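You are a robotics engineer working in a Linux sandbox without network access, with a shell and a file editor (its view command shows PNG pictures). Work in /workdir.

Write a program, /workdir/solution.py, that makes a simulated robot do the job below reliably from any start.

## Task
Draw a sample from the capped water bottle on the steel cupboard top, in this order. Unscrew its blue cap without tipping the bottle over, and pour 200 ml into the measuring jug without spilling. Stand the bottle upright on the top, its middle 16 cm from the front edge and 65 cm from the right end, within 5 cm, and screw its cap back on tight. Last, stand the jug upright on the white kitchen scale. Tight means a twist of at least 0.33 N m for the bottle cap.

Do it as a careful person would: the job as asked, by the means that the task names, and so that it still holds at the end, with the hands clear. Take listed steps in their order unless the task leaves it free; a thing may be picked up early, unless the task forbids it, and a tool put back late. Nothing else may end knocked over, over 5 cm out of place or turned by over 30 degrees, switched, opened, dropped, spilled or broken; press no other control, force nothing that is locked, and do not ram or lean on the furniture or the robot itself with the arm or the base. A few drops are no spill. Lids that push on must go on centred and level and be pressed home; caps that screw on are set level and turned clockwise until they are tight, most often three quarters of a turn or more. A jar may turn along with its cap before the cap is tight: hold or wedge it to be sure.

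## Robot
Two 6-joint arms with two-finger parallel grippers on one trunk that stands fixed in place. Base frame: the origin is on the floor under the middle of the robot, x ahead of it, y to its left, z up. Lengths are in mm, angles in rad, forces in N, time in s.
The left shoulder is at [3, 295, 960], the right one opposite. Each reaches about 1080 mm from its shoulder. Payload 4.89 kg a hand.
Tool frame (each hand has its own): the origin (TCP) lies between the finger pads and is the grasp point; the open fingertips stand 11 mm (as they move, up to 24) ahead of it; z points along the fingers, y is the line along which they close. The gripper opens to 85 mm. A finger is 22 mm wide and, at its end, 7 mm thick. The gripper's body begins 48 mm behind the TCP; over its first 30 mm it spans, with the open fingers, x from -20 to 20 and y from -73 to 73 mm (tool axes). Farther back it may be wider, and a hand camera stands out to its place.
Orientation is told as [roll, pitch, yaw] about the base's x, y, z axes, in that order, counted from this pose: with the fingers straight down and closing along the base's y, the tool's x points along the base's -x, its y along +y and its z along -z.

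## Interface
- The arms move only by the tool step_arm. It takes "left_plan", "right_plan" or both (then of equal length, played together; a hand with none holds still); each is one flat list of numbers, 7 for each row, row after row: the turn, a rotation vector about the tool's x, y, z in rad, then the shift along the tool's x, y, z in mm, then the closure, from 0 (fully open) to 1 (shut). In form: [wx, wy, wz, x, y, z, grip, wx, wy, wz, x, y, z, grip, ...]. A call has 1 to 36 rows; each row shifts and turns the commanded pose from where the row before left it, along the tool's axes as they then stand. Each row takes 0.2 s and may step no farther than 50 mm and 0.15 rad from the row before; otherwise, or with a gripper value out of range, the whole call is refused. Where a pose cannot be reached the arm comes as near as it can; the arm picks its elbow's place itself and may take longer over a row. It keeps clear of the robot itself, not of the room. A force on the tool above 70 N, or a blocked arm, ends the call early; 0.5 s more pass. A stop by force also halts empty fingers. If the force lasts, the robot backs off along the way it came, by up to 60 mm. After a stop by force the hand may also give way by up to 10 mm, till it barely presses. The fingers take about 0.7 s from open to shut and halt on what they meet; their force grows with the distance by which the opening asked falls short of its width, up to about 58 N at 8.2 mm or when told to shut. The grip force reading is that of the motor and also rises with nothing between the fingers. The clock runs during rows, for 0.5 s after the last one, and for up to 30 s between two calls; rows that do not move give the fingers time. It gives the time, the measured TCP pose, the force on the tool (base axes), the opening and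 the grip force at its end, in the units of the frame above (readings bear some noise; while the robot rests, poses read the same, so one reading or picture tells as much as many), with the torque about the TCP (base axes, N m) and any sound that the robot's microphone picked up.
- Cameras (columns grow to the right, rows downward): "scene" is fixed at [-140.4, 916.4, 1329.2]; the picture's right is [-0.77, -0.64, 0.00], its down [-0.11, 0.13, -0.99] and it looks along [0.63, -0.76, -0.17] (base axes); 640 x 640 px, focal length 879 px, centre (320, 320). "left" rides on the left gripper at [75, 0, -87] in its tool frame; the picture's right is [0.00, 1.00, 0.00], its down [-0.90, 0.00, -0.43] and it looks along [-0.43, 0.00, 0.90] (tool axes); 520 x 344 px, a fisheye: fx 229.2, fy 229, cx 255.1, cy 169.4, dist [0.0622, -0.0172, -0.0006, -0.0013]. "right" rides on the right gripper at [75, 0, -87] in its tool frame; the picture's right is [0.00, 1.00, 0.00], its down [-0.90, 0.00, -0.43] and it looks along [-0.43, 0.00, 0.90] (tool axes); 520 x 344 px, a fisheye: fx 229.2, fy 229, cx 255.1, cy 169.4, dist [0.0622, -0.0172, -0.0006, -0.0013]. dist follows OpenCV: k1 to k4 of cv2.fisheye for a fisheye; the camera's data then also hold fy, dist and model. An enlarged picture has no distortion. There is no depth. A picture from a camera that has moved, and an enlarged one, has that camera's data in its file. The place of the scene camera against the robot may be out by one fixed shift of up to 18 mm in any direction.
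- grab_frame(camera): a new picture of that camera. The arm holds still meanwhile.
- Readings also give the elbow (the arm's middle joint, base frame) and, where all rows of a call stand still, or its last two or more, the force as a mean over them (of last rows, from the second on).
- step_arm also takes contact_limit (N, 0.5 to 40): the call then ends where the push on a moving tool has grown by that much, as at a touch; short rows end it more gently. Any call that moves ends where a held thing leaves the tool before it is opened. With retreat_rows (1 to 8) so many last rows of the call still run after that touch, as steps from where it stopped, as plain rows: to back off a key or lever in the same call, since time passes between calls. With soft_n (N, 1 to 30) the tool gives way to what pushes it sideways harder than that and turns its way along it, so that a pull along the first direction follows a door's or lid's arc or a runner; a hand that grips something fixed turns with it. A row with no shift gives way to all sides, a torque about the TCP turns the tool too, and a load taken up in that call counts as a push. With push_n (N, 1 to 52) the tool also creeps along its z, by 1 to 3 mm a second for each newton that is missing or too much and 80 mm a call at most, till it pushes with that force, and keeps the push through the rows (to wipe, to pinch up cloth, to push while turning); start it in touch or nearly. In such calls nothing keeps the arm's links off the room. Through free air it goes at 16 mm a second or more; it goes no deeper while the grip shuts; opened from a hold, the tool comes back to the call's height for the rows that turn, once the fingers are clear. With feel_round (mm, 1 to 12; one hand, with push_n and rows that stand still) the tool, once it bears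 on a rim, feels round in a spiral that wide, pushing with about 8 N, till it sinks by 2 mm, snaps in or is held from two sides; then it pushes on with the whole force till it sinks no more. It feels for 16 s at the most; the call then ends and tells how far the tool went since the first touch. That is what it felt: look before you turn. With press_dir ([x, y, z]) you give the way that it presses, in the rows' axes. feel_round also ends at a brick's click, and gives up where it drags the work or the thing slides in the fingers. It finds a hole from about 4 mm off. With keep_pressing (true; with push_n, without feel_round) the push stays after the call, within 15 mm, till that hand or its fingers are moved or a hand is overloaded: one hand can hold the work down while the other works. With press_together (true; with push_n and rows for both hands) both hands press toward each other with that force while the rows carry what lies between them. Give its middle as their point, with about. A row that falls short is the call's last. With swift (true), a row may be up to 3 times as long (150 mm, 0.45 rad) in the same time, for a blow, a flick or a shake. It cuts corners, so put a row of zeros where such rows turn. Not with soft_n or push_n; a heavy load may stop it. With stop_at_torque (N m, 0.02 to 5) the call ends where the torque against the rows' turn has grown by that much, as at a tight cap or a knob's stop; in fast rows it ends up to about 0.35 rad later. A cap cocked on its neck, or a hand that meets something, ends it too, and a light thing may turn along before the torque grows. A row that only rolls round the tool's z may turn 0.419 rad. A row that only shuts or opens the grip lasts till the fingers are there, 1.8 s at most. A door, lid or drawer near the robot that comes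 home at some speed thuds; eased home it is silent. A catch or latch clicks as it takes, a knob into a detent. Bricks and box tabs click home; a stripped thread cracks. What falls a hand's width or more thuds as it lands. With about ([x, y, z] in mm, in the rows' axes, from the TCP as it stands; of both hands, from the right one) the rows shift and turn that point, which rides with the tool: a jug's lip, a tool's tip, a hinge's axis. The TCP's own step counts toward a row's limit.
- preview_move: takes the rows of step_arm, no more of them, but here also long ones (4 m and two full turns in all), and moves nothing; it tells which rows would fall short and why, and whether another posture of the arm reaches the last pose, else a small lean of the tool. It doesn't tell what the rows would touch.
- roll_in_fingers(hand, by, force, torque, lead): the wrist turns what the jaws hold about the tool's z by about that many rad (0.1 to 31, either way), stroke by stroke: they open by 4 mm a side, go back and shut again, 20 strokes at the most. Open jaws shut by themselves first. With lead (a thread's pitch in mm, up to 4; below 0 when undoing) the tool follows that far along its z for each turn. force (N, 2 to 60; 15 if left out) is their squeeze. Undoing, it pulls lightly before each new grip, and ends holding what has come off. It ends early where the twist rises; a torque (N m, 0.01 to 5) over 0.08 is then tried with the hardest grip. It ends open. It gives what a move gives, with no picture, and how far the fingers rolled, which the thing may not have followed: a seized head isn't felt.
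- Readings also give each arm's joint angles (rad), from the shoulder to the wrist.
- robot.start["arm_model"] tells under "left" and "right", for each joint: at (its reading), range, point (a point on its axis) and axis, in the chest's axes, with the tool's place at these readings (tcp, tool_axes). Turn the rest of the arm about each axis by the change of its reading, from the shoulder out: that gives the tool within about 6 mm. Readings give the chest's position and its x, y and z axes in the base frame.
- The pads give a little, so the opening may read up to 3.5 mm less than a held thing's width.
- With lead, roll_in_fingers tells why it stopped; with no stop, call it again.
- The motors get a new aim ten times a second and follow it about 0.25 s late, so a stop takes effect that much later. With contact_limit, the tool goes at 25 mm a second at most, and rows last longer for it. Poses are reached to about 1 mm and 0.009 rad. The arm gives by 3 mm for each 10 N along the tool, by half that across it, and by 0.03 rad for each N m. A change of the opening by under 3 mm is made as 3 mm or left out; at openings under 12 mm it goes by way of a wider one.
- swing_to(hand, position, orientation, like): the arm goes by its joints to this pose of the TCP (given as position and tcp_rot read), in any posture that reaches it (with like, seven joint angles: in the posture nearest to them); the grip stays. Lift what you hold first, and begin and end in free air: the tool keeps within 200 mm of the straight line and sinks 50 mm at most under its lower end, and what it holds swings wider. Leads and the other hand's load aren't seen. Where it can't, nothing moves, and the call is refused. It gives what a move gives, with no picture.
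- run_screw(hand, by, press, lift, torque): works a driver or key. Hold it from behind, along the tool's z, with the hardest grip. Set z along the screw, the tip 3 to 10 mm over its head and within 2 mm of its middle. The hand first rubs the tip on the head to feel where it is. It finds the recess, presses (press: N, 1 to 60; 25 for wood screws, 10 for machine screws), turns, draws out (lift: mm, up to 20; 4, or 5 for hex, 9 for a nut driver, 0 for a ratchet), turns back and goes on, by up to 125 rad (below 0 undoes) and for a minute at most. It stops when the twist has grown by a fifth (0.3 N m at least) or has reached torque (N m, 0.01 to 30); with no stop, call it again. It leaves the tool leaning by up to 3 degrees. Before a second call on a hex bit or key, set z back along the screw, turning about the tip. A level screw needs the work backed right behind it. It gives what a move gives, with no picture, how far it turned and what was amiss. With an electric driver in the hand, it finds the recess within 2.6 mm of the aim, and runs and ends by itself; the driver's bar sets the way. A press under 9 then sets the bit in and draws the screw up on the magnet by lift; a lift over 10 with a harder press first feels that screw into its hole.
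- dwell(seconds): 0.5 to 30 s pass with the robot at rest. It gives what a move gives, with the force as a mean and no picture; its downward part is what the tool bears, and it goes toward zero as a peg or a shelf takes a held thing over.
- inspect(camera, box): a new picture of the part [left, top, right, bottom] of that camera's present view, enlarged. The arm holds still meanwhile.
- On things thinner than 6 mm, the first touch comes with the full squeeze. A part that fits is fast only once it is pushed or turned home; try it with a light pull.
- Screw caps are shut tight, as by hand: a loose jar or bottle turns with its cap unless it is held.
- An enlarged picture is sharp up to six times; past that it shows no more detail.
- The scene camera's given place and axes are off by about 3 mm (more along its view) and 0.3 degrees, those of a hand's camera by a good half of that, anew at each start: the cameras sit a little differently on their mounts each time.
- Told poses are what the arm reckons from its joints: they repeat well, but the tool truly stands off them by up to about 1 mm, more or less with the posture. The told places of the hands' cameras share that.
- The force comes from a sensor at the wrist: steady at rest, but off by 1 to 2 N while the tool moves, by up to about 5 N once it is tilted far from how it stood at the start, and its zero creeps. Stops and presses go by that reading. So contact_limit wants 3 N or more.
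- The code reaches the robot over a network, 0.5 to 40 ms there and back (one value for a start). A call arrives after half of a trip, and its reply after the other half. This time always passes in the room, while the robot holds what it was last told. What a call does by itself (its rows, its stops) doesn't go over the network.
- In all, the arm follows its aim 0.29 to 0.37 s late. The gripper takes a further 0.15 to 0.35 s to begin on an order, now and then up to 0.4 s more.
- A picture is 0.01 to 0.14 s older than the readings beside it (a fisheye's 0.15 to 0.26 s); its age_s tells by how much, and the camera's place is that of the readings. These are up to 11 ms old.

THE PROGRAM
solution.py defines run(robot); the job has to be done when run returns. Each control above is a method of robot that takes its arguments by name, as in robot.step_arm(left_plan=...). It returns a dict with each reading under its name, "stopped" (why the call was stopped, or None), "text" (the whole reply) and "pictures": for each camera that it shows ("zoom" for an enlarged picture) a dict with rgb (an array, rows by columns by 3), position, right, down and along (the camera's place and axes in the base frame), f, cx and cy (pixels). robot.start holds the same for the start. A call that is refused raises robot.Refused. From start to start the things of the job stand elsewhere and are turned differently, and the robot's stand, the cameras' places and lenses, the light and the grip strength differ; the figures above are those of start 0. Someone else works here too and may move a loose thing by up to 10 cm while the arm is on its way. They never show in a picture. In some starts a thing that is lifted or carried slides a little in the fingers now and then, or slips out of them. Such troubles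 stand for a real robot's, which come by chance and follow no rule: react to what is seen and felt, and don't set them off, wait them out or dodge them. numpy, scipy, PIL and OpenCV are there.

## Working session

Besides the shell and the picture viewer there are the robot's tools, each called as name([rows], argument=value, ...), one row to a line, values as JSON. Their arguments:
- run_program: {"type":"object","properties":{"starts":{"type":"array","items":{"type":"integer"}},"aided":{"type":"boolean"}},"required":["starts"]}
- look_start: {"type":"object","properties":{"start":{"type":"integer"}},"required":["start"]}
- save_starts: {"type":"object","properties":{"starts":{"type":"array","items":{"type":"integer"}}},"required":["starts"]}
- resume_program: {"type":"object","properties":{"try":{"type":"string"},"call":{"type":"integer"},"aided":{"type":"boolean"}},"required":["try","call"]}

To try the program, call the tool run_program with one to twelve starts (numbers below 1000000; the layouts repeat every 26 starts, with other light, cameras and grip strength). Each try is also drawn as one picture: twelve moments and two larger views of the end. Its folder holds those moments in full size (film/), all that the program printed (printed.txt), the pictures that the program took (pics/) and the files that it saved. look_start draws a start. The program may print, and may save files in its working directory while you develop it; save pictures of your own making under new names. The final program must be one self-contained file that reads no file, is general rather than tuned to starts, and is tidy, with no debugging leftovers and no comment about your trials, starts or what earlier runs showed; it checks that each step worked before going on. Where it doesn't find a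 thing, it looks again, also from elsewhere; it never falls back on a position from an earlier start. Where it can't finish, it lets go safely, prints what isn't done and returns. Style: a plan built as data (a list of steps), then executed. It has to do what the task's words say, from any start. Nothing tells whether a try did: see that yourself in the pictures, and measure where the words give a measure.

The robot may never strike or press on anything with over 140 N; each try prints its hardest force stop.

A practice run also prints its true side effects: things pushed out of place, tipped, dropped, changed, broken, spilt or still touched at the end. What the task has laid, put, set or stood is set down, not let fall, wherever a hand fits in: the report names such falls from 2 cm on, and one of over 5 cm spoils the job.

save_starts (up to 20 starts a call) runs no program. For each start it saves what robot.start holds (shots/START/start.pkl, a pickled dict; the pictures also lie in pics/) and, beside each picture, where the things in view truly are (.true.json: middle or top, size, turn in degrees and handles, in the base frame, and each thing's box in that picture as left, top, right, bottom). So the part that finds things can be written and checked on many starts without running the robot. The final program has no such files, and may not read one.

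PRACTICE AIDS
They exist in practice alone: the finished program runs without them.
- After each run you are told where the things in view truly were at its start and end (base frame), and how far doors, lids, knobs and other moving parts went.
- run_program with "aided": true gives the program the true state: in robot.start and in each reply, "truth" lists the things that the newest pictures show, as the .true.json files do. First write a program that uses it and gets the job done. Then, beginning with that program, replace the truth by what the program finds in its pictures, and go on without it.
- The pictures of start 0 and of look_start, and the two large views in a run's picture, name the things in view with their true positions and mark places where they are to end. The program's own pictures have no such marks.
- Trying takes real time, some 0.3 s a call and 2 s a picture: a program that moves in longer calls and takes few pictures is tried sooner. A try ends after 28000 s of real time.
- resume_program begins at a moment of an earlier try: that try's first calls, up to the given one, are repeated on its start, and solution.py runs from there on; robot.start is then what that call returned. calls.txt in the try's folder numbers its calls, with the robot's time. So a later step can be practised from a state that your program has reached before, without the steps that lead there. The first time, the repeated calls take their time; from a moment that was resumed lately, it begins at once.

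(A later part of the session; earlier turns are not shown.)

View /tmp/m0.png

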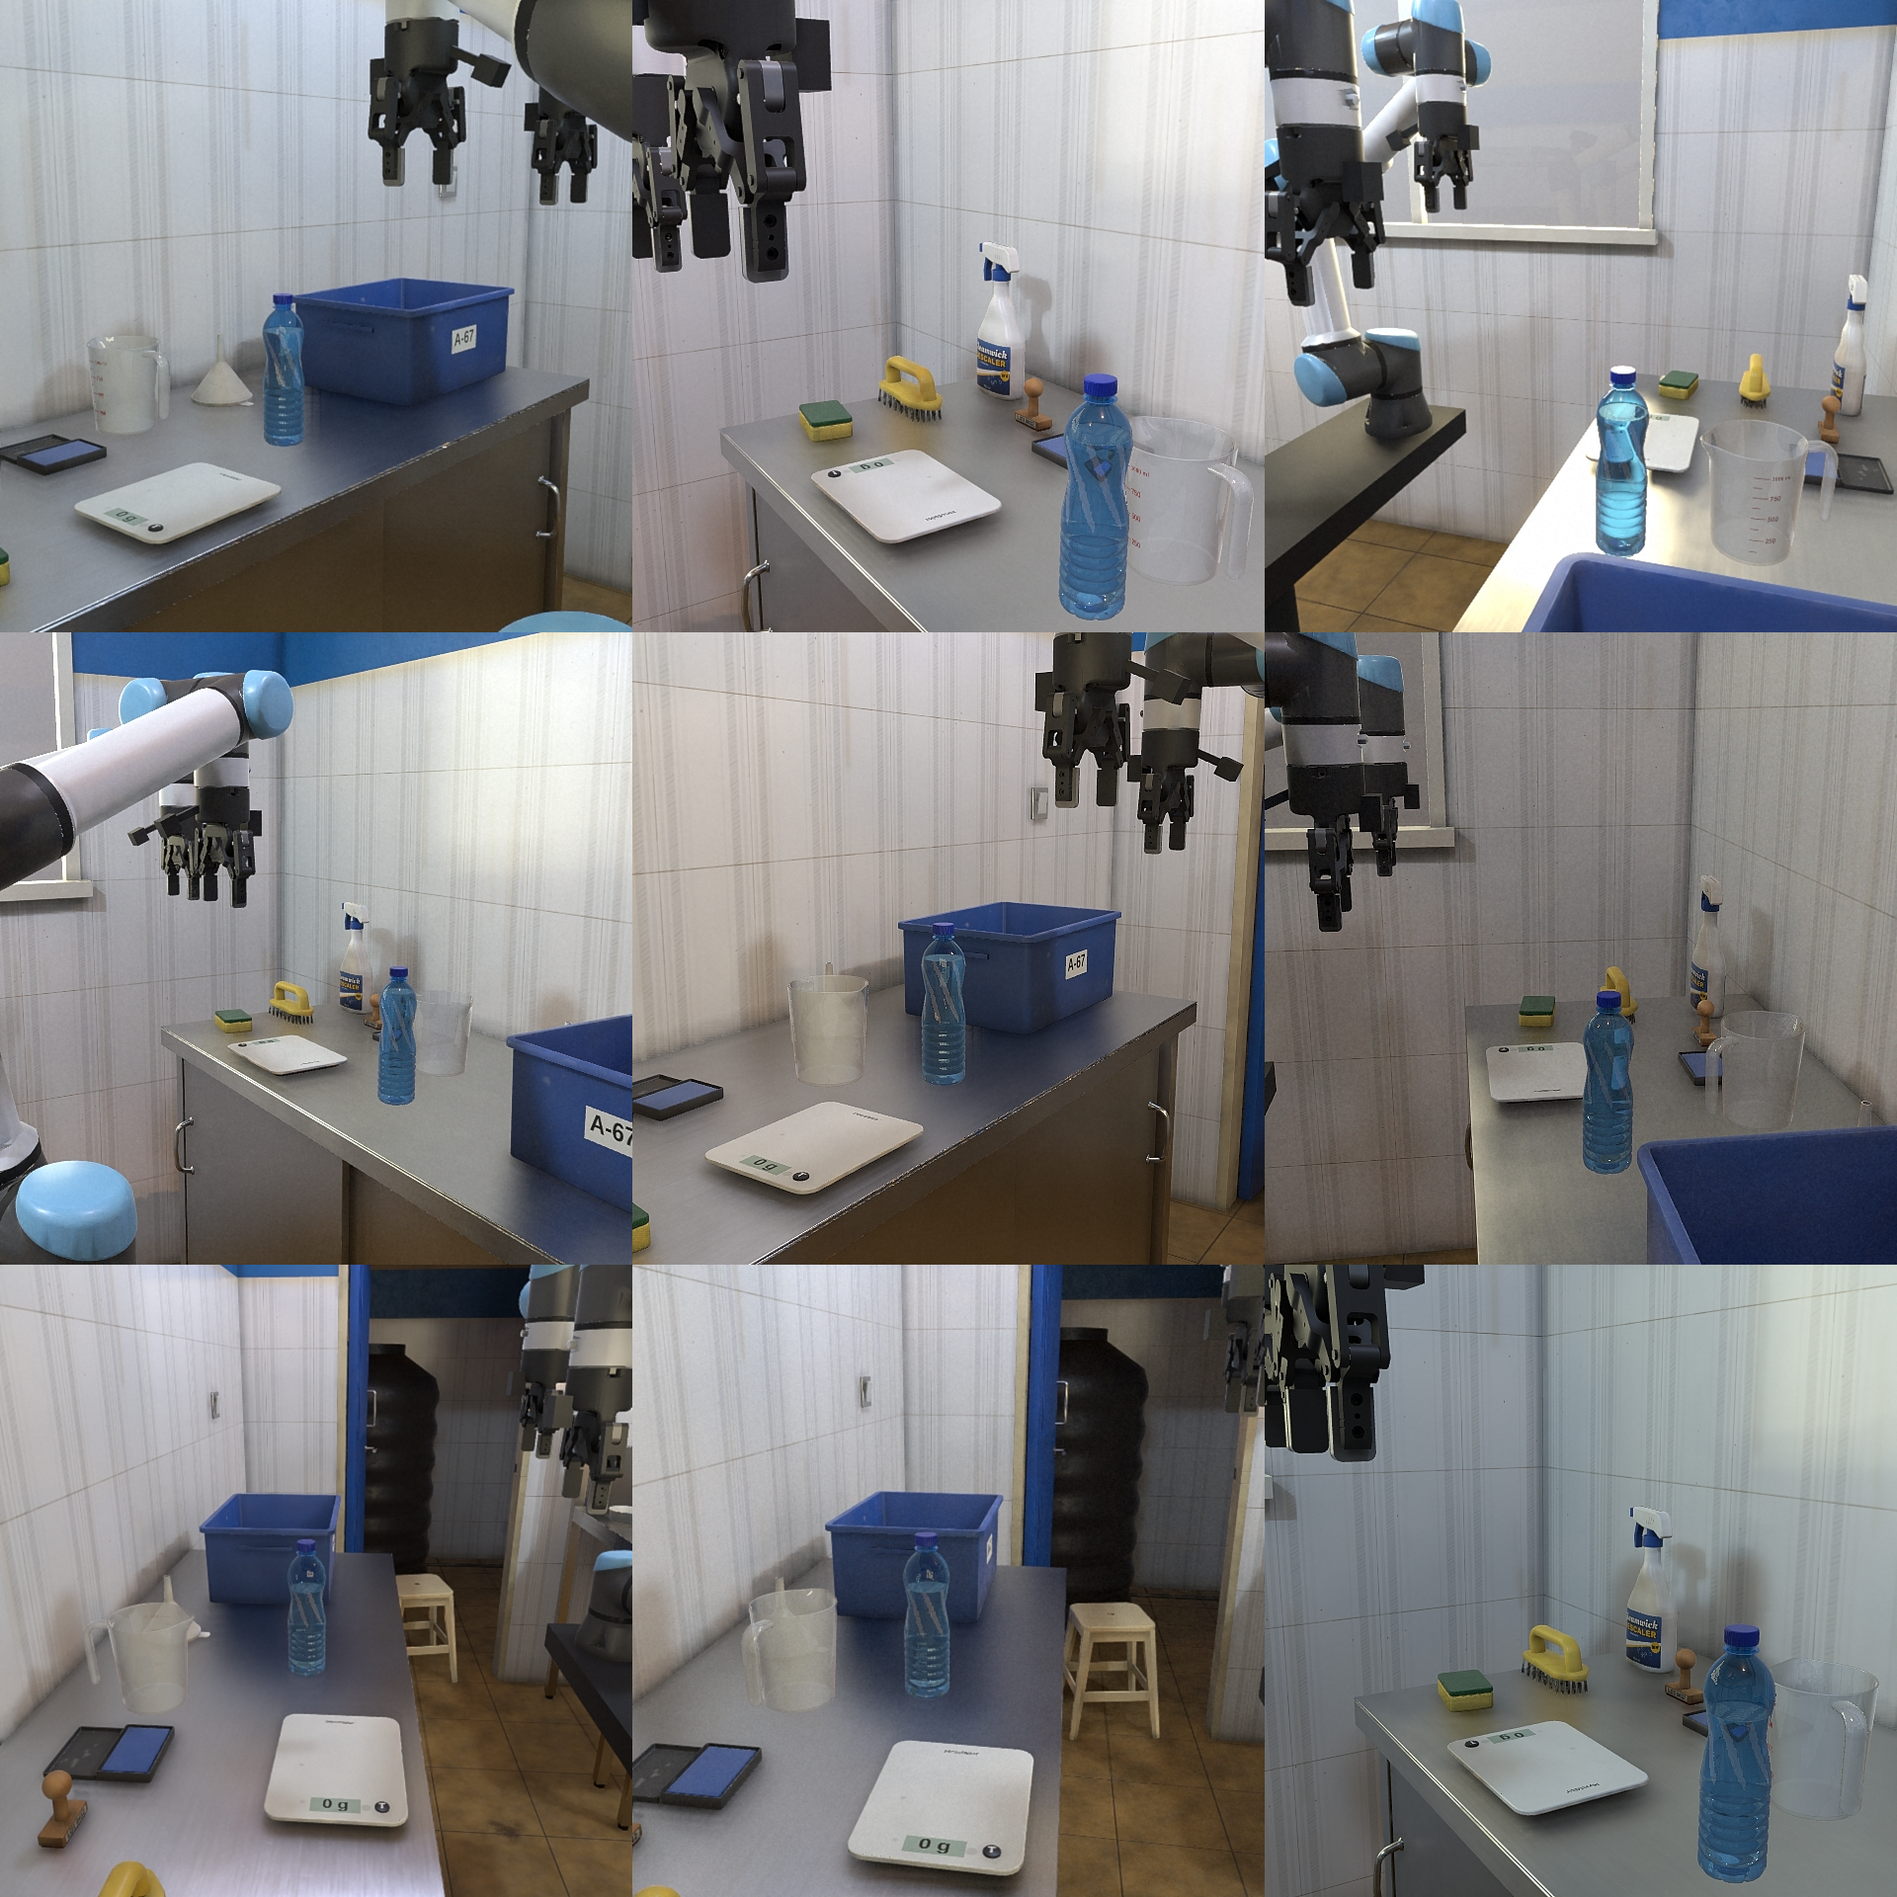

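```bash
cd /workdir; python3 -c "
import pickle,json,numpy as np
for s in range(13,40):
    d=pickle.load(open(f'shots/{s}/start.pkl','rb'))
    T={}
    for c in ['scene','left','right']:
        for t in json.load(open(f'shots/{s}/pics/000_{c}.true.json'))['things']: T.setdefault(t['name'],t)
    b=T.get('capped water bottle');j=T.get('measuring jug');top=T.get('packing cupboard top');sc=T.get('kitchen scale pan');cap=T.get('bottle cap')
    print(s,'B',b and b['centre'],'J',j and (j['centre'],j['yaw']),'T',top and (top['top'],top['yaw']),'S',sc and (sc['top'],sc['yaw']))
for s in range(40):
    d=pickle.load(open(f'shots/{s}/start.pkl','rb'))
    p=d['pictures']['scene']
    print(s,p['position'],p['along'],p['f'],d['left_position'],d['right_position'],d['left_tcp_rot'],d['chest position'],d['pictures']['left']['f'],d['pictures']['left']['rgb'].shape)
"
```

```text
13 B [748.0, -96.0, 1017.0] J ([785.0, 70.0, 972.0], 180.0) T None S ([665.0, 194.0, 918.0], 180.0)
14 B [744.0, -64.0, 1017.0] J ([959.0, -17.0, 972.0], 164.0) T ([842.0, -100.0, 900.0], -90.0) S ([665.0, 194.0, 918.0], 180.0)
15 B [741.0, -145.0, 1017.0] J ([943.0, -21.0, 972.0], -38.0) T ([842.0, -150.0, 900.0], -90.0) S ([665.0, 144.0, 918.0], -180.0)
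16 B [765.0, -88.0, 1017.0] J ([1016.0, -9.0, 972.0], 76.0) T ([842.0, -100.0, 900.0], -90.0) S ([665.0, 194.0, 918.0], 180.0)
17 B [760.0, -67.0, 1017.0] J ([903.0, -39.0, 972.0], -93.0) T ([842.0, -100.0, 900.0], -90.0) S ([665.0, 194.0, 918.0], 180.0)
18 B [750.0, -77.0, 1017.0] J ([785.0, 70.0, 972.0], 180.0) T ([842.0, -100.0, 900.0], -90.0) S ([665.0, 194.0, 918.0], 180.0)
19 B [700.0, -30.0, 1017.0] J ([856.0, 34.0, 972.0], -117.0) T ([842.0, -50.0, 900.0], -90.0) S ([665.0, 244.0, 918.0], 180.0)
20 B [766.0, -103.0, 1017.0] J ([1003.0, 36.0, 972.0], -95.0) T ([842.0, -100.0, 900.0], -90.0) S ([665.0, 194.0, 918.0], 180.0)
21 B [735.0, -96.0, 1017.0] J ([963.0, 31.0, 972.0], 32.0) T ([892.0, -100.0, 900.0], -90.0) S ([715.0, 194.0, 918.0], 180.0)
22 B [743.0, -148.0, 1017.0] J ([925.0, -45.0, 972.0], -133.0) T ([892.0, -150.0, 900.0], -90.0) S ([715.0, 144.0, 918.0], 180.0)
23 B [703.0, -100.0, 1017.0] J ([897.0, 12.0, 972.0], 70.0) T ([842.0, -100.0, 900.0], -90.0) S ([665.0, 194.0, 918.0], 180.0)
24 B [717.0, -79.0, 1017.0] J ([901.0, 33.0, 972.0], -98.0) T ([842.0, -100.0, 900.0], -90.0) S ([665.0, 194.0, 918.0], 180.0)
25 B [694.0, -115.0, 1017.0] J ([932.0, -6.0, 972.0], 11.0) T ([842.0, -150.0, 900.0], -90.0) S ([665.0, 144.0, 918.0], 180.0)
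26 B [752.0, -81.0, 1017.0] J ([996.0, 27.0, 972.0], -178.0) T ([842.0, -100.0, 900.0], -90.0) S ([665.0, 194.0, 918.0], 180.0)
27 B [709.0, -91.0, 1017.0] J ([837.0, -90.0, 972.0], -98.0) T ([842.0, -100.0, 900.0], -90.0) S ([665.0, 194.0, 918.0], 180.0)
28 B [685.0, -37.0, 1017.0] J ([860.0, 21.0, 972.0], 18.0) T ([842.0, -50.0, 900.0], -90.0) S ([665.0, 244.0, 918.0], -180.0)
29 B [713.0, -94.0, 1017.0] J ([894.0, 23.0, 972.0], 99.0) T None S ([665.0, 194.0, 918.0], 180.0)
30 B [696.0, -94.0, 1017.0] J ([861.0, -14.0, 972.0], -14.0) T ([842.0, -100.0, 900.0], -90.0) S ([665.0, 194.0, 918.0], 180.0)
31 B [724.0, -130.0, 1017.0] J ([956.0, -28.0, 972.0], -154.0) T ([842.0, -150.0, 900.0], -90.0) S ([665.0, 144.0, 918.0], 180.0)
32 B [732.0, -70.0, 1017.0] J ([982.0, 50.0, 972.0], 5.0) T ([842.0, -100.0, 900.0], -90.0) S ([665.0, 194.0, 918.0], 180.0)
33 B [745.0, -124.0, 1017.0] J ([927.0, -58.0, 972.0], 75.0) T ([842.0, -150.0, 900.0], -90.0) S ([665.0, 144.0, 918.0], 180.0)
34 B [718.0, -115.0, 1017.0] J ([886.0, -66.0, 972.0], -115.0) T ([842.0, -150.0, 900.0], -90.0) S ([665.0, 144.0, 918.0], -180.0)
35 B [685.0, -69.0, 1017.0] J ([785.0, 70.0, 972.0], 180.0) T ([842.0, -100.0, 900.0], -90.0) S ([665.0, 194.0, 918.0], 180.0)
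36 B [700.0, -30.0, 1017.0] J ([872.0, 24.0, 972.0], 23.0) T ([842.0, -50.0, 900.0], -90.0) S ([665.0, 244.0, 918.0], 180.0)
37 B [714.0, -64.0, 1017.0] J ([970.0, 18.0, 972.0], -86.0) T ([842.0, -100.0, 900.0], -90.0) S ([665.0, 194.0, 918.0], 180.0)
38 B [739.0, -71.0, 1017.0] J ([963.0, -11.0, 972.0], 17.0) T ([842.0, -100.0, 900.0], -90.0) S ([665.0, 194.0, 918.0], 180.0)
39 B [748.0, -96.0, 1017.0] J ([785.0, 70.0, 972.0], 180.0) T ([842.0, -100.0, 900.0], -90.0) S ([665.0, 194.0, 918.0], 180.0)
0 [-140.4  916.4 1329.2] [ 0.6306 -0.758  -0.1668] 879.2 [364.6, 133.3, 1321.5] [344.0, -179.3, 1292.8] [0.0, 0.0, 0.0] [0.0, 0.1, 960.0] 229.2 (344, 520, 3)
1 [ 192.6 -633.7 1366.3] [ 0.5288  0.8191 -0.2223] 818.5 [366.4, 128.0, 1255.6] [338.1, -190.9, 1300.0] [0.001, 0.0, 0.0] [0.0, -0.1, 960.0] 229.2 (344, 520, 3)
2 [ 833.  -694.5 1366.1] [-0.2675  0.9355 -0.2307] 601.6 [350.7, 166.7, 1318.9] [424.7, -208.3, 1255.8] [0.0, 0.0, 0.0] [0.2, 0.0, 960.0] 229.2 (344, 520, 3)
3 [ -180.2 -1254.7  1416.1] [ 0.5151  0.8424 -0.1582] 879.2 [437.2, 184.2, 1256.2] [353.7, -159.6, 1284.6] [0.0, -0.002, 0.002] [-0.1, 0.0, 960.1] 229.2 (344, 520, 3)
4 [ -20.2  918.9 1329.6] [ 0.5606 -0.8086 -0.1788] 879.2 [365.3, 128.9, 1322.8] [416.8, -225.8, 1255.8] [0.0, 0.0, -0.002] [-0.1, 0.1, 960.0] 229.2 (344, 520, 3)
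5 [  544.3 -1139.5  1483.2] [ 0.1438  0.9555 -0.2577] 879.2 [436.6, 185.7, 1256.1] [413.8, -231.3, 1276.0] [0.0, 0.0, 0.0] [-0.0, 0.1, 960.1] 229.2 (344, 520, 3)
6 [ 637.5  876.9 1409.4] [ 0.0712 -0.939  -0.3365] 599.6 [369.2, 119.9, 1256.0] [358.3, -150.3, 1282.5] [-0.002, 0.0, 0.0] [-0.1, 0.0, 960.0] 229.2 (344, 520, 3)
7 [ 542.5  823.8 1359.5] [ 0.1612 -0.9462 -0.2804] 721.9 [369.1, 119.3, 1332.5] [336.1, -193.7, 1309.3] [0.0, -0.001, -0.002] [-0.1, -0.1, 959.9] 229.2 (344, 520, 3)
8 [ 207.7 -674.  1336.9] [ 0.5088  0.838  -0.1972] 848.8 [377.9, 88.8, 1304.8] [340.9, -186.5, 1313.4] [0.0, 0.002, 0.0] [-0.2, 0.1, 959.9] 229.2 (344, 520, 3)
9 [ 158.1 -599.4 1294.5] [ 0.5331  0.8329 -0.1484] 818.8 [358.6, 148.6, 1281.4] [355.2, -155.8, 1331.8] [0.0, 0.0, 0.0] [-0.1, 0.0, 960.0] 229.2 (344, 520, 3)
10 [ 718.2 -724.9 1339.4] [-0.1278  0.973  -0.1922] 601.6 [443.7, 167.3, 1256.1] [364.3, -134.8, 1296.5] [0.0, 0.0, 0.0] [0.1, 0.1, 960.1] 229.2 (344, 520, 3)
11 [ 104.8 -574.8 1394.4] [ 0.6068  0.7538 -0.252 ] 806.9 [370.1, 117.3, 1329.1] [338.8, -188.4, 1320.7] [0.0, 0.0, 0.0] [-0.0, -0.2, 959.9] 229.2 (344, 520, 3)
12 [ 722.3 -818.5 1336.2] [-0.0879  0.9802 -0.1774] 557.2 [372.9, 107.0, 1290.5] [348.2, -170.8, 1327.0] [0.0, 0.0, 0.0] [0.0, 0.1, 960.1] 229.2 (344, 520, 3)
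13 [ 901.2  744.5 1429.5] [-0.3594 -0.8387 -0.4091] 677.8 [435.0, 187.9, 1256.2] [348.4, -170.6, 1306.5] [-0.002, 0.0, 0.0] [0.0, -0.2, 960.0] 229.2 (344, 520, 3)
14 [  67.4 -948.1 1573.2] [ 0.4784  0.8193 -0.3162] 879.2 [369.0, 120.7, 1306.7] [336.2, -194.3, 1319.2] [0.0, 0.0, 0.0] [-0.1, -0.0, 959.9] 229.2 (344, 520, 3)
15 [ 701.6  877.3 1280. ] [ 0.0024 -0.9831 -0.1833] 628.7 [378.8, 84.0, 1278.8] [340.4, -185.8, 1350.9] [0.0, 0.0, 0.0] [0.0, 0.2, 959.9] 229.2 (344, 520, 3)
16 [ 809.3  898.5 1425.7] [-0.1158 -0.9314 -0.3451] 580.1 [355.8, 154.8, 1288.5] [331.5, -201.4, 1334.4] [0.002, 0.004, 0.0] [-0.1, 0.0, 960.0] 229.2 (344, 520, 3)
17 [ 436.7  804.  1448.8] [ 0.2632 -0.8871 -0.3791] 758.0 [371.2, 113.7, 1256.1] [339.5, -188.1, 1309.5] [0.0, 0.0, 0.0] [0.1, -0.1, 960.0] 229.2 (344, 520, 3)
18 [ 201.9  686.5 1284.8] [ 0.5316 -0.8234 -0.1985] 761.7 [370.4, 116.8, 1295.2] [443.1, -170.0, 1256.1] [0.0, 0.0, 0.0] [-0.1, -0.1, 960.0] 229.2 (344, 520, 3)
19 [ 228.8 -560.8 1396.6] [ 0.4861  0.8336 -0.2623] 879.2 [348.7, 170.1, 1341.8] [444.5, -166.7, 1256.1] [0.0, 0.0, 0.0] [-0.0, -0.1, 960.1] 229.2 (344, 520, 3)
20 [ 960.9  878.3 1321.5] [-0.266  -0.9367 -0.2277] 622.0 [367.5, 124.4, 1301.5] [358.7, -149.2, 1316.3] [0.0, 0.0, 0.0] [0.1, 0.2, 960.2] 229.2 (344, 520, 3)
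21 [1048.   743.5 1380.9] [-0.3854 -0.8597 -0.3353] 615.0 [371.0, 112.9, 1255.3] [432.7, -194.7, 1255.9] [0.0, 0.002, 0.0] [-0.1, -0.2, 960.0] 229.2 (344, 520, 3)
22 [   62.8 -1019.   1369. ] [ 0.498   0.8516 -0.1638] 879.2 [358.4, 149.5, 1331.5] [396.4, -259.9, 1301.8] [0.0, 0.0, 0.0] [0.0, 0.2, 960.0] 229.2 (344, 520, 3)
23 [ 971.4 -709.3 1310.9] [-0.4062  0.9005 -0.1549] 583.3 [366.2, 126.4, 1255.6] [354.8, -158.6, 1291.3] [0.0, 0.005, -0.003] [-0.1, -0.1, 959.9] 229.2 (344, 520, 3)
24 [  89.1  618.8 1369. ] [ 0.6067 -0.7416 -0.2864] 695.8 [372.7, 107.6, 1256.0] [355.9, -154.7, 1306.1] [0.0, 0.0, 0.0] [-0.1, -0.1, 960.0] 229.2 (344, 520, 3)
25 [ 462.9 -804.3 1308.3] [ 0.2533  0.9547 -0.1558] 822.0 [371.6, 111.4, 1256.0] [402.4, -251.2, 1295.0] [0.0, 0.0, -0.001] [-0.0, 0.1, 959.9] 229.2 (344, 520, 3)
26 [ 666.2 -784.6 1298.4] [ 0.0399  0.9893 -0.1403] 624.6 [365.7, 131.5, 1329.3] [438.8, -180.1, 1256.9] [0.002, -0.002, 0.0] [-0.1, -0.2, 959.9] 229.2 (344, 520, 3)
27 [ 107.7 -526.2 1275.6] [ 0.664   0.7356 -0.1339] 727.6 [371.4, 111.2, 1314.8] [429.4, -201.9, 1256.0] [0.0, 0.004, 0.0] [0.3, 0.1, 959.9] 229.2 (344, 520, 3)
28 [ 916.1  805.3 1462.2] [-0.3073 -0.8482 -0.4314] 697.5 [367.0, 126.4, 1277.0] [368.9, -121.6, 1256.3] [0.0, 0.0, 0.0] [0.0, 0.0, 959.8] 229.2 (344, 520, 3)
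29 [ 434.6 -753.4 1296.2] [ 0.2599  0.9555 -0.1395] 879.2 [438.8, 180.2, 1256.0] [350.8, -165.2, 1329.8] [0.0, 0.0, 0.0] [-0.0, 0.3, 960.1] 229.2 (344, 520, 3)
30 [-152.3 -814.1 1374. ] [ 0.6422  0.7469 -0.1725] 879.2 [373.8, 104.1, 1255.9] [348.1, -169.6, 1340.8] [0.0, 0.0, 0.0] [0.0, 0.1, 960.2] 229.2 (344, 520, 3)
31 [ 269.   730.  1419.8] [ 0.4739 -0.8163 -0.3302] 777.5 [362.1, 136.8, 1311.0] [340.6, -185.7, 1346.9] [0.002, -0.003, 0.004] [0.1, 0.1, 960.1] 229.2 (344, 520, 3)
32 [  50.1  961.  1590.2] [ 0.5016 -0.7783 -0.3777] 879.2 [363.9, 135.1, 1309.0] [363.2, -136.0, 1289.2] [0.0, 0.0, 0.0] [-0.1, 0.0, 960.0] 229.2 (344, 520, 3)
33 [ 542.6  828.6 1433.6] [ 0.1568 -0.923  -0.3514] 748.3 [368.2, 123.2, 1286.8] [321.9, -217.3, 1356.0] [0.0, 0.0, 0.0] [0.1, 0.1, 959.9] 229.2 (344, 520, 3)
34 [ 369.4 -728.4 1316.8] [ 0.3472  0.9213 -0.1752] 824.6 [442.9, 170.7, 1256.0] [481.0, -288.1, 1256.1] [0.0, 0.0, 0.0] [0.1, -0.1, 960.1] 229.2 (344, 520, 3)
35 [-143.4 -775.5 1366.2] [ 0.6565  0.7338 -0.1749] 879.2 [437.4, 183.2, 1255.4] [416.3, -226.6, 1255.6] [0.0, 0.002, -0.002] [-0.1, -0.2, 960.0] 229.2 (344, 520, 3)
36 [ 635.3 -703.8 1314.3] [-0.0213  0.9861 -0.1647] 615.4 [443.3, 169.0, 1255.8] [369.6, -119.1, 1256.5] [0.0, 0.0, 0.0] [-0.2, -0.0, 960.0] 229.2 (344, 520, 3)
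37 [ 524.2 -803.5 1343.8] [ 0.1019  0.9765 -0.19  ] 626.3 [422.7, 215.3, 1256.6] [340.7, -185.7, 1324.2] [0.0, 0.0, 0.0] [-0.0, -0.0, 960.1] 229.2 (344, 520, 3)
38 [ 601.9 -725.9 1293.3] [ 0.1199  0.9822 -0.1448] 632.1 [373.8, 103.7, 1255.8] [444.2, -166.2, 1255.8] [0.0, 0.0, 0.0] [0.2, -0.0, 960.0] 229.2 (344, 520, 3)
39 [  89.9  606.1 1296.7] [ 0.6578 -0.7238 -0.2086] 780.5 [347.2, 174.8, 1286.9] [486.9, -277.4, 1256.3] [0.0, -0.002, -0.002] [-0.1, -0.1, 960.1] 229.2 (344, 520, 3)
```

View /tmp/m9.png

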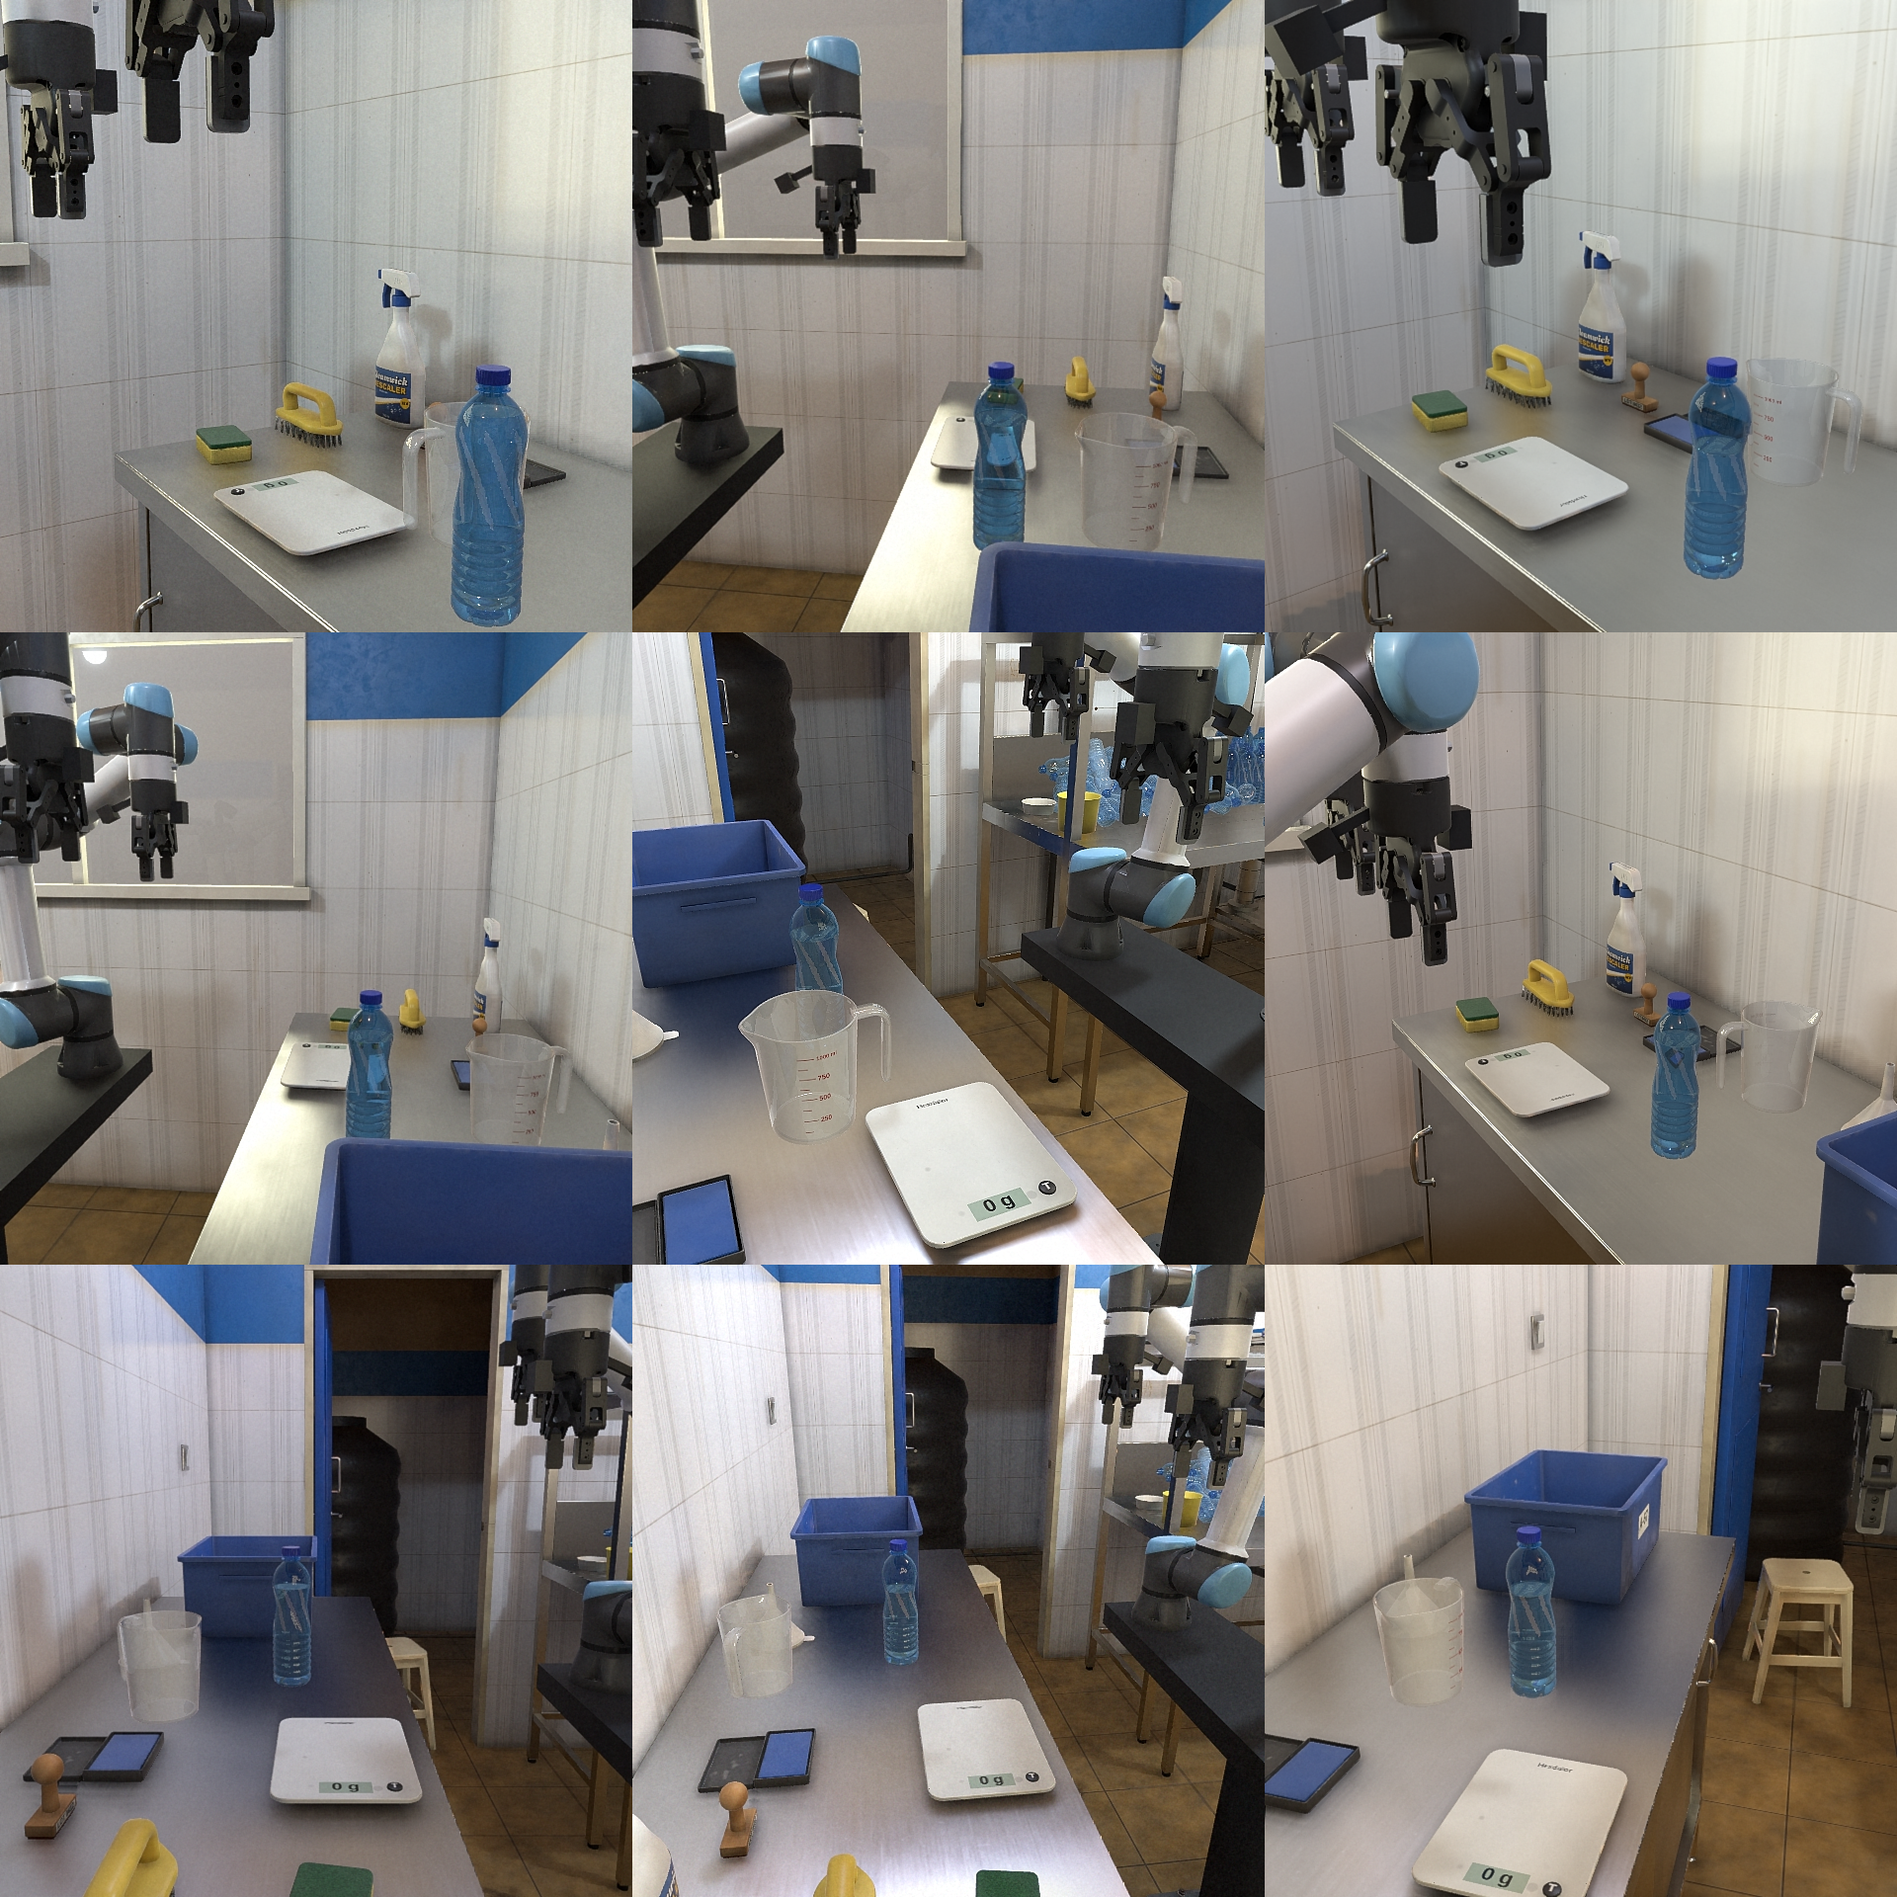

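```bash
mkdir -p /workdir/dev && cd /workdir/dev && cat > kin.py <<'EOF'
import numpy as np, pickle
from scipy.spatial.transform import Rotation as Rot
AM=pickle.load(open('/workdir/shots/0/start.pkl','rb'))['arm_model']
CH=np.array([0,0,960.])
def fk(hand,q,pts=False):
    m=AM[hand]; R=np.eye(3); t=np.zeros(3); P=[];A=[]
    for i in range(7):
        a=np.array(m['axis'][i]); p=np.array(m['point'][i])
        P.append(R@p+t+CH); A.append(R@a)
        if not a.any(): continue
        Ri=Rot.from_rotvec(a/np.linalg.norm(a)*(q[i]-m['at'][i])).as_matrix()
        t=t+R@(p-Ri@p); R=R@Ri
    pos=R@np.array(m['tcp'])+t+CH; Rt=R@np.array(m['tool_axes']).T
    return (pos,Rt,np.array(P),np.array(A)) if pts else (pos,Rt)
def ik(hand,pos,R,q0,it=100):
    q=np.array(q0,float); rg=np.array(AM[hand]['range'])
    for _ in range(it):
        p,Rc,P,A=fk(hand,q,True)
        e=np.r_[(pos-p)/300,Rot.from_matrix(R@Rc.T).as_rotvec()]
        if np.linalg.norm(e)<1e-4: return q,True
        J=np.vstack([np.cross(A,p-P).T/300,A.T])
        dq=J.T@np.linalg.solve(J@J.T+1e-3*np.eye(6),e)
        q=np.clip(q+dq*min(1,0.3/np.abs(dq).max()),rg[:,0],rg[:,1])
    return q,False
def frame(yaw,down,roll=0):
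    """tool z along yaw, 'down' deg under the horizon; roll 0: camera on top"""
    y,d=np.radians([yaw,down])
    z=np.array([np.cos(y)*np.cos(d),np.sin(y)*np.cos(d),-np.sin(d)])
    x=np.array([np.cos(y)*np.sin(d),np.sin(y)*np.sin(d),np.cos(d)])
    return np.c_[x,np.cross(z,x),z]@Rot.from_rotvec([0,0,np.radians(roll)]).as_matrix()
if __name__=='__main__':
    np.set_printoptions(precision=2,suppress=True,linewidth=170)
    for h in ['left','right']:
        p,R,P,A=fk(h,np.zeros(7),True); print(h,p,'\n',R,'\n',P,'\n',A)
    rng=np.random.default_rng(0)
    for pos,R in [([720,-90,1010],frame(-35,0)),([450,150,1250],frame(-35,0)),([1050,100,1100],frame(-20,0,90))]:
        S=[]
        for k in range(60):
            rg=np.array(AM['left']['range']); q,ok=ik('left',np.array(pos),R,rng.uniform(rg[:,0],rg[:,1]))
            if ok and not any(np.abs(q-s).max()<.02 for s in S): S.append(q); print(pos,q,fk('left',q,True)[2][[3,4,5]].round(0).tolist())
EOF
python3 kin.py
```

```text
left [ 159.92   44.01 1776.99] 
 [[-1. -0. -0.]
 [ 0.  0. -1.]
 [ 0. -1. -0.]] 
 [[  60.    420.    960.  ]
 [  60.    282.    960.  ]
 [  60.    282.    960.  ]
 [  59.95  413.04 1384.98]
 [  59.94  413.01 1776.97]
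 [  59.97  286.01 1776.97]
 [ 159.93  186.01 1776.99]] 
 [[ 0.  0. -1.]
 [ 0.  1.  0.]
 [ 0.  0.  0.]
 [ 0.  1.  0.]
 [-0. -1. -0.]
 [ 1. -0.  0.]
 [ 0.  1.  0.]]
right [ 159.94  -43.95 1776.94] 
 [[-1. -0. -0.]
 [ 0. -0.  1.]
 [-0.  1.  0.]] 
 [[  60.   -420.    960.  ]
 [  59.99 -281.96  960.  ]
 [  59.99 -281.96  960.  ]
 [  60.02 -412.98 1384.95]
 [  59.93 -413.01 1776.93]
 [  59.93 -285.97 1776.93]
 [ 159.92 -185.95 1776.93]] 
 [[ 0.  0.  1.]
 [-0.  1.  0.]
 [ 0.  0.  0.]
 [-0.  1. -0.]
 [ 0. -1. -0.]
 [-1. -0. -0.]
 [-0.  1.  0.]]
[720, -90, 1010] [ 0.45  0.6   0.    1.51  0.54 -1.41 -0.  ] [[273.0, 309.0, 1311.0], [577.0, 163.0, 1110.0], [522.0, 49.0, 1110.0]]
[450, 150, 1250] [-0.01 -0.49  0.    2.02 -0.04 -0.95 -0.  ] [[-142.0, 410.0, 1334.0], [250.0, 416.0, 1350.0], [252.0, 289.0, 1350.0]]
[450, 150, 1250] [-1.93 -1.4   0.    2.02 -0.95  0.97  0.  ] [[212.0, 30.0, 1032.0], [133.0, 245.0, 1350.0], [252.0, 289.0, 1350.0]]
[1050, 100, 1100] [0.13 1.27 0.   0.53 3.37 1.35 1.57] [[461.0, 359.0, 1088.0], [839.0, 309.0, 1000.0], [823.0, 183.0, 1000.0]]
```

```bash
cd /workdir/dev && cat > base.py <<'EOF'
import json, pickle, math
import numpy as np, cv2
from scipy.spatial.transform import Rotation as Rot
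np.set_printoptions(precision=3,suppress=True,linewidth=170)
R0=np.diag([-1.,1.,-1.])
def frame(yaw,down,roll=0):
    y,d=np.radians([yaw,down])
    z=np.array([np.cos(y)*np.cos(d),np.sin(y)*np.cos(d),-np.sin(d)])
    x=np.array([np.cos(y)*np.sin(d),np.sin(y)*np.sin(d),np.cos(d)])
    return np.c_[x,np.cross(z,x),z]@Rot.from_rotvec([0,0,np.radians(roll)]).as_matrix()
def rpy(R):
    import warnings
    with warnings.catch_warnings():
        warnings.simplefilter('ignore')
        return [float(v) for v in Rot.from_matrix(R@R0).as_euler('xyz')]
class Rig:
    def __init__(s,robot):
        s.r=robot; s.st=robot.start; s.grip={'left':0.,'right':0.}
    def pose(s,h):
        return np.array(s.st[h+'_position'],float),Rot.from_euler('xyz',s.st[h+'_tcp_rot']).as_matrix()@R0
    def call(s,name,**k):
        r=getattr(s.r,name)(**k)
        if 'left_position' in r: s.st=r
        return r
    def show(s,tag,h):
        st=s.st
        print(tag,h,'t',st['time_s'],'p',st[h+'_position'],'rot',st[h+'_tcp_rot'],'F',st[h+'_force'],'T',st[h+'_torque'],'gap',st[h+'_finger_gap'],st[h+'_gripper_force'],'q',st[h+'_joint angles'],'stop',st['stopped'])
    def rows(s,h,p1,R1,step=40,turn=.12):
        p0,Ra=s.pose(h); p1=p0 if p1 is None else np.array(p1,float); R1=Ra if R1 is None else R1
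        w=Rot.from_matrix(Ra.T@R1).as_rotvec()
        n=max(1,math.ceil(np.linalg.norm(p1-p0)/step),math.ceil(np.linalg.norm(w)/turn))
        out=[]
        for i in range(n):
            Ri=Ra@Rot.from_rotvec(w*i/n).as_matrix()
            out.append([*(w/n),*(Ri.T@(p1-p0)/n),s.grip[h]])
        return out
    def play(s,h,rows,**k):
        for i in range(0,len(rows),36):
            r=s.call('step_arm',**{h+'_plan':[float(v) for row in rows[i:i+36] for v in row]},**k)
            if r['stopped']: break
        return r
    def go(s,h,p=None,R=None,step=40,turn=.12,**k):
        return s.play(h,s.rows(h,p,R,step,turn),**k)
    def jaws(s,h,g,n=1):
        s.grip[h]=g
        return s.play(h,[[0,0,0,0,0,0,g]]*n)
def truth(robot):
    return {t['name']:t for t in robot.start['truth']}
EOF
cat > e1.py <<'EOF'
def run(robot):
    g=Rig(robot)
    print(robot.start.get('truth'))
    T=truth(robot)
    for n in ['capped water bottle','measuring jug']:
        pass
    r=robot.inspect(camera='scene',box=[270,360,460,570]); print(r['text']); print({k:v for k,v in r['pictures']['zoom'].items() if k!='rgb'}, r['pictures']['zoom']['rgb'].shape)
    r=robot.inspect(camera='scene',box=[430,410,600,580])
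    r=g.go('right',[650,-150,1300],frame(15,65,180)); g.show('look','right'); print(r['text'], r['pictures'].keys())
    r=robot.grab_frame(camera='right'); print(r['text'])
    r=robot.inspect(camera='right',box=[180,60,400,280]); print(r['text']); print({k:v for k,v in r['pictures']['zoom'].items() if k!='rgb'}, r['pictures']['zoom']['rgb'].shape)
    r=g.go('right',[800,-60,1250],frame(20,55,180)); g.show('look','right')
    r=robot.grab_frame(camera='right')
    r=robot.inspect(camera='right',box=[160,60,380,280])
    r=g.go('right',[450,-450,1300],frame(0,90,180)); g.show('park','right')
    for p in ([500,150,1250],[550,100,1250],[450,150,1400]):
        try:
            r=g.call('swing_to',hand='left',position=p,orientation=rpy(frame(-35,0)),like=[0,-.4,0,2,0,-1,0]); g.show('swing','left'); print(r['text']); break
        except robot.Refused as e: print('refused',e)
    r=robot.grab_frame(camera='left')
    for i in range(6):
        r=g.call('dwell',seconds=2); g.show('dwell','left')
    print(r['text'])
EOF
cat base.py e1.py > ../solution.py
```

```text
(no output)
```

run_program(starts=[2], aided=true)

```text
start 2: the program ran to its end; ended at 26 s after 17 calls; force stops 0; side effects: none; picture: runs/003_start2/film.png
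truly, at the start (base frame, mm): capped water bottle middle [685.0, -37.0, 1017.0], turned 52.0 degrees; measuring jug middle [860.0, 20.0, 972.0], turned 18.0 degrees; packing cupboard top top [842.0, -50.0, 900.0], turned -90.0 degrees; kitchen scale pan top [665.0, 244.0, 918.0], turned 180.0 degrees; bottle cap middle [685.0, -37.0, 1130.0], turned 52.0 degrees
truly, at the end (base frame, mm): capped water bottle middle [685.0, -37.0, 1017.0], turned 52.0 degrees; measuring jug middle [860.0, 20.0, 972.0], turned 18.0 degrees; packing cupboard top top [842.0, -50.0, 900.0], turned -90.0 degrees; kitchen scale pan top [665.0, 244.0, 918.0], turned 180.0 degrees; bottle cap middle [685.0, -37.0, 1130.0], turned 52.0 degrees; kitchen scale middle [665.0, 262.0, 909.0], turned 180.0 degrees; kitchen scale tare button middle [610.0, 348.0, 919.0], slid to -0.0 (shut 0.0, open 2.0)
truly, parts that move: kitchen scale tare button slides from 0 (shut) to 2 (open) mm: -0 at the start, -0 to -0 on the way, -0 at the end
ft_torque: [-0.06, -0.23, 0.47]
left_finger_gap: 85.1
left_gripper_force: 0.1
left_joint angles: [-0.01, -0.367, 0.0, 1.955, 0.019, -0.951, -0.002]
left_elbow: [-91.9, 411.1, 1357.0]
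right_position: [450.6, -451.6, 1298.3]
right_tcp_rot: [0.0, -0.005, 0.002]
right_force: [0.1, 0.1, -0.2]
right_torque: [-0.01, 0.01, -0.01]
right_finger_gap: 85.1
right_gripper_force: 0.1
right_joint angles: [-0.431, -0.211, 0.0, 1.351, 1.145, 1.569, -0.433]
right_elbow: [-17.9, -375.9, 1376.0]
chest position: [0.2, 0.0, 960.0]
chest axes: [[1.0, 0.0, -0.0001], [0.0, 1.0, 0.0], [0.0001, 0.0, 1.0]]
dwell left t 13.7 p [499.8, 150.1, 1249.9] rot [-0.876, 1.569, 1.656] F [-0.7, -2.5, -1.2] T [-0.06, -0.24, 0.47] gap 85.1 0.0 q [-0.01, -0.365, 0.0, 1.953, 0.016, -0.953, -0.003] stop None
dwell left t 16.2 p [499.8, 150.1, 1249.9] rot [-0.88, 1.569, 1.653] F [-0.7, -2.6, -1.2] T [-0.06, -0.24, 0.47] gap 85.1 0.0 q [-0.01, -0.365, 0.0, 1.953, 0.016, -0.953, -0.003] stop None
dwell left t 18.7 p [499.8, 150.1, 1249.9] rot [-0.881, 1.569, 1.651] F [-0.9, -2.5, -1.2] T [-0.06, -0.25, 0.49] gap 85.1 0.1 q [-0.01, -0.365, 0.0, 1.953, 0.016, -0.953, -0.003] stop None
dwell left t 21.3 p [499.8, 150.1, 1249.9] rot [-0.871, 1.569, 1.662] F [-0.7, -2.7, -1.3] T [-0.07, -0.26, 0.49] gap 85.1 0.0 q [-0.01, -0.365, 0.0, 1.953, 0.016, -0.953, -0.002] stop None
dwell left t 23.8 p [499.8, 150.1, 1249.9] rot [-0.883, 1.569, 1.649] F [-0.6, -2.5, -1.0] T [-0.03, -0.22, 0.45] gap 85.1 0.1 q [-0.01, -0.365, 0.0, 1.953, 0.016, -0.953, -0.003] stop None
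dwell left t 26.3 p [499.8, 150.1, 1249.9] rot [-0.873, 1.569, 1.66] F [-0.6, -2.6, -1.4] T [-0.07, -0.27, 0.46] gap 85.1 0.0 q [-0.01, -0.365, 0.0, 1.953, 0.016, -0.953, -0.002] stop None
time_s: 26.3
left_position: [499.8, 150.1, 1249.9]
left_tcp_rot: [-0.873, 1.569, 1.66]
left_force: [-0.6, -2.6, -1.4]
left_mean force: [-0.64, -2.52, -1.28]
left_torque: [-0.07, -0.27, 0.46]
left_finger_gap: 85.1
left_gripper_force: 0.0
left_joint angles: [-0.01, -0.365, 0.0, 1.953, 0.016, -0.953, -0.002]
left_elbow: [-92.0, 411.9, 1357.1]
right_position: [450.5, -451.7, 1298.4]
right_tcp_rot: [0.0, -0.005, 0.002]
right_force: [-0.4, 0.1, -0.3]
right_mean force: [-0.12, -0.04, -0.25]
right_torque: [0.0, -0.05, -0.01]
right_finger_gap: 85.1
right_gripper_force: 0.0
right_joint angles: [-0.431, -0.211, 0.0, 1.351, 1.145, 1.569, -0.433]
right_elbow: [-17.9, -375.9, 1376.0]
chest position: [0.2, 0.0, 960.0]
chest axes: [[1.0, 0.0, 0.0], [0.0, 1.0, 0.0], [0.0, 0.0, 1.0]]
```

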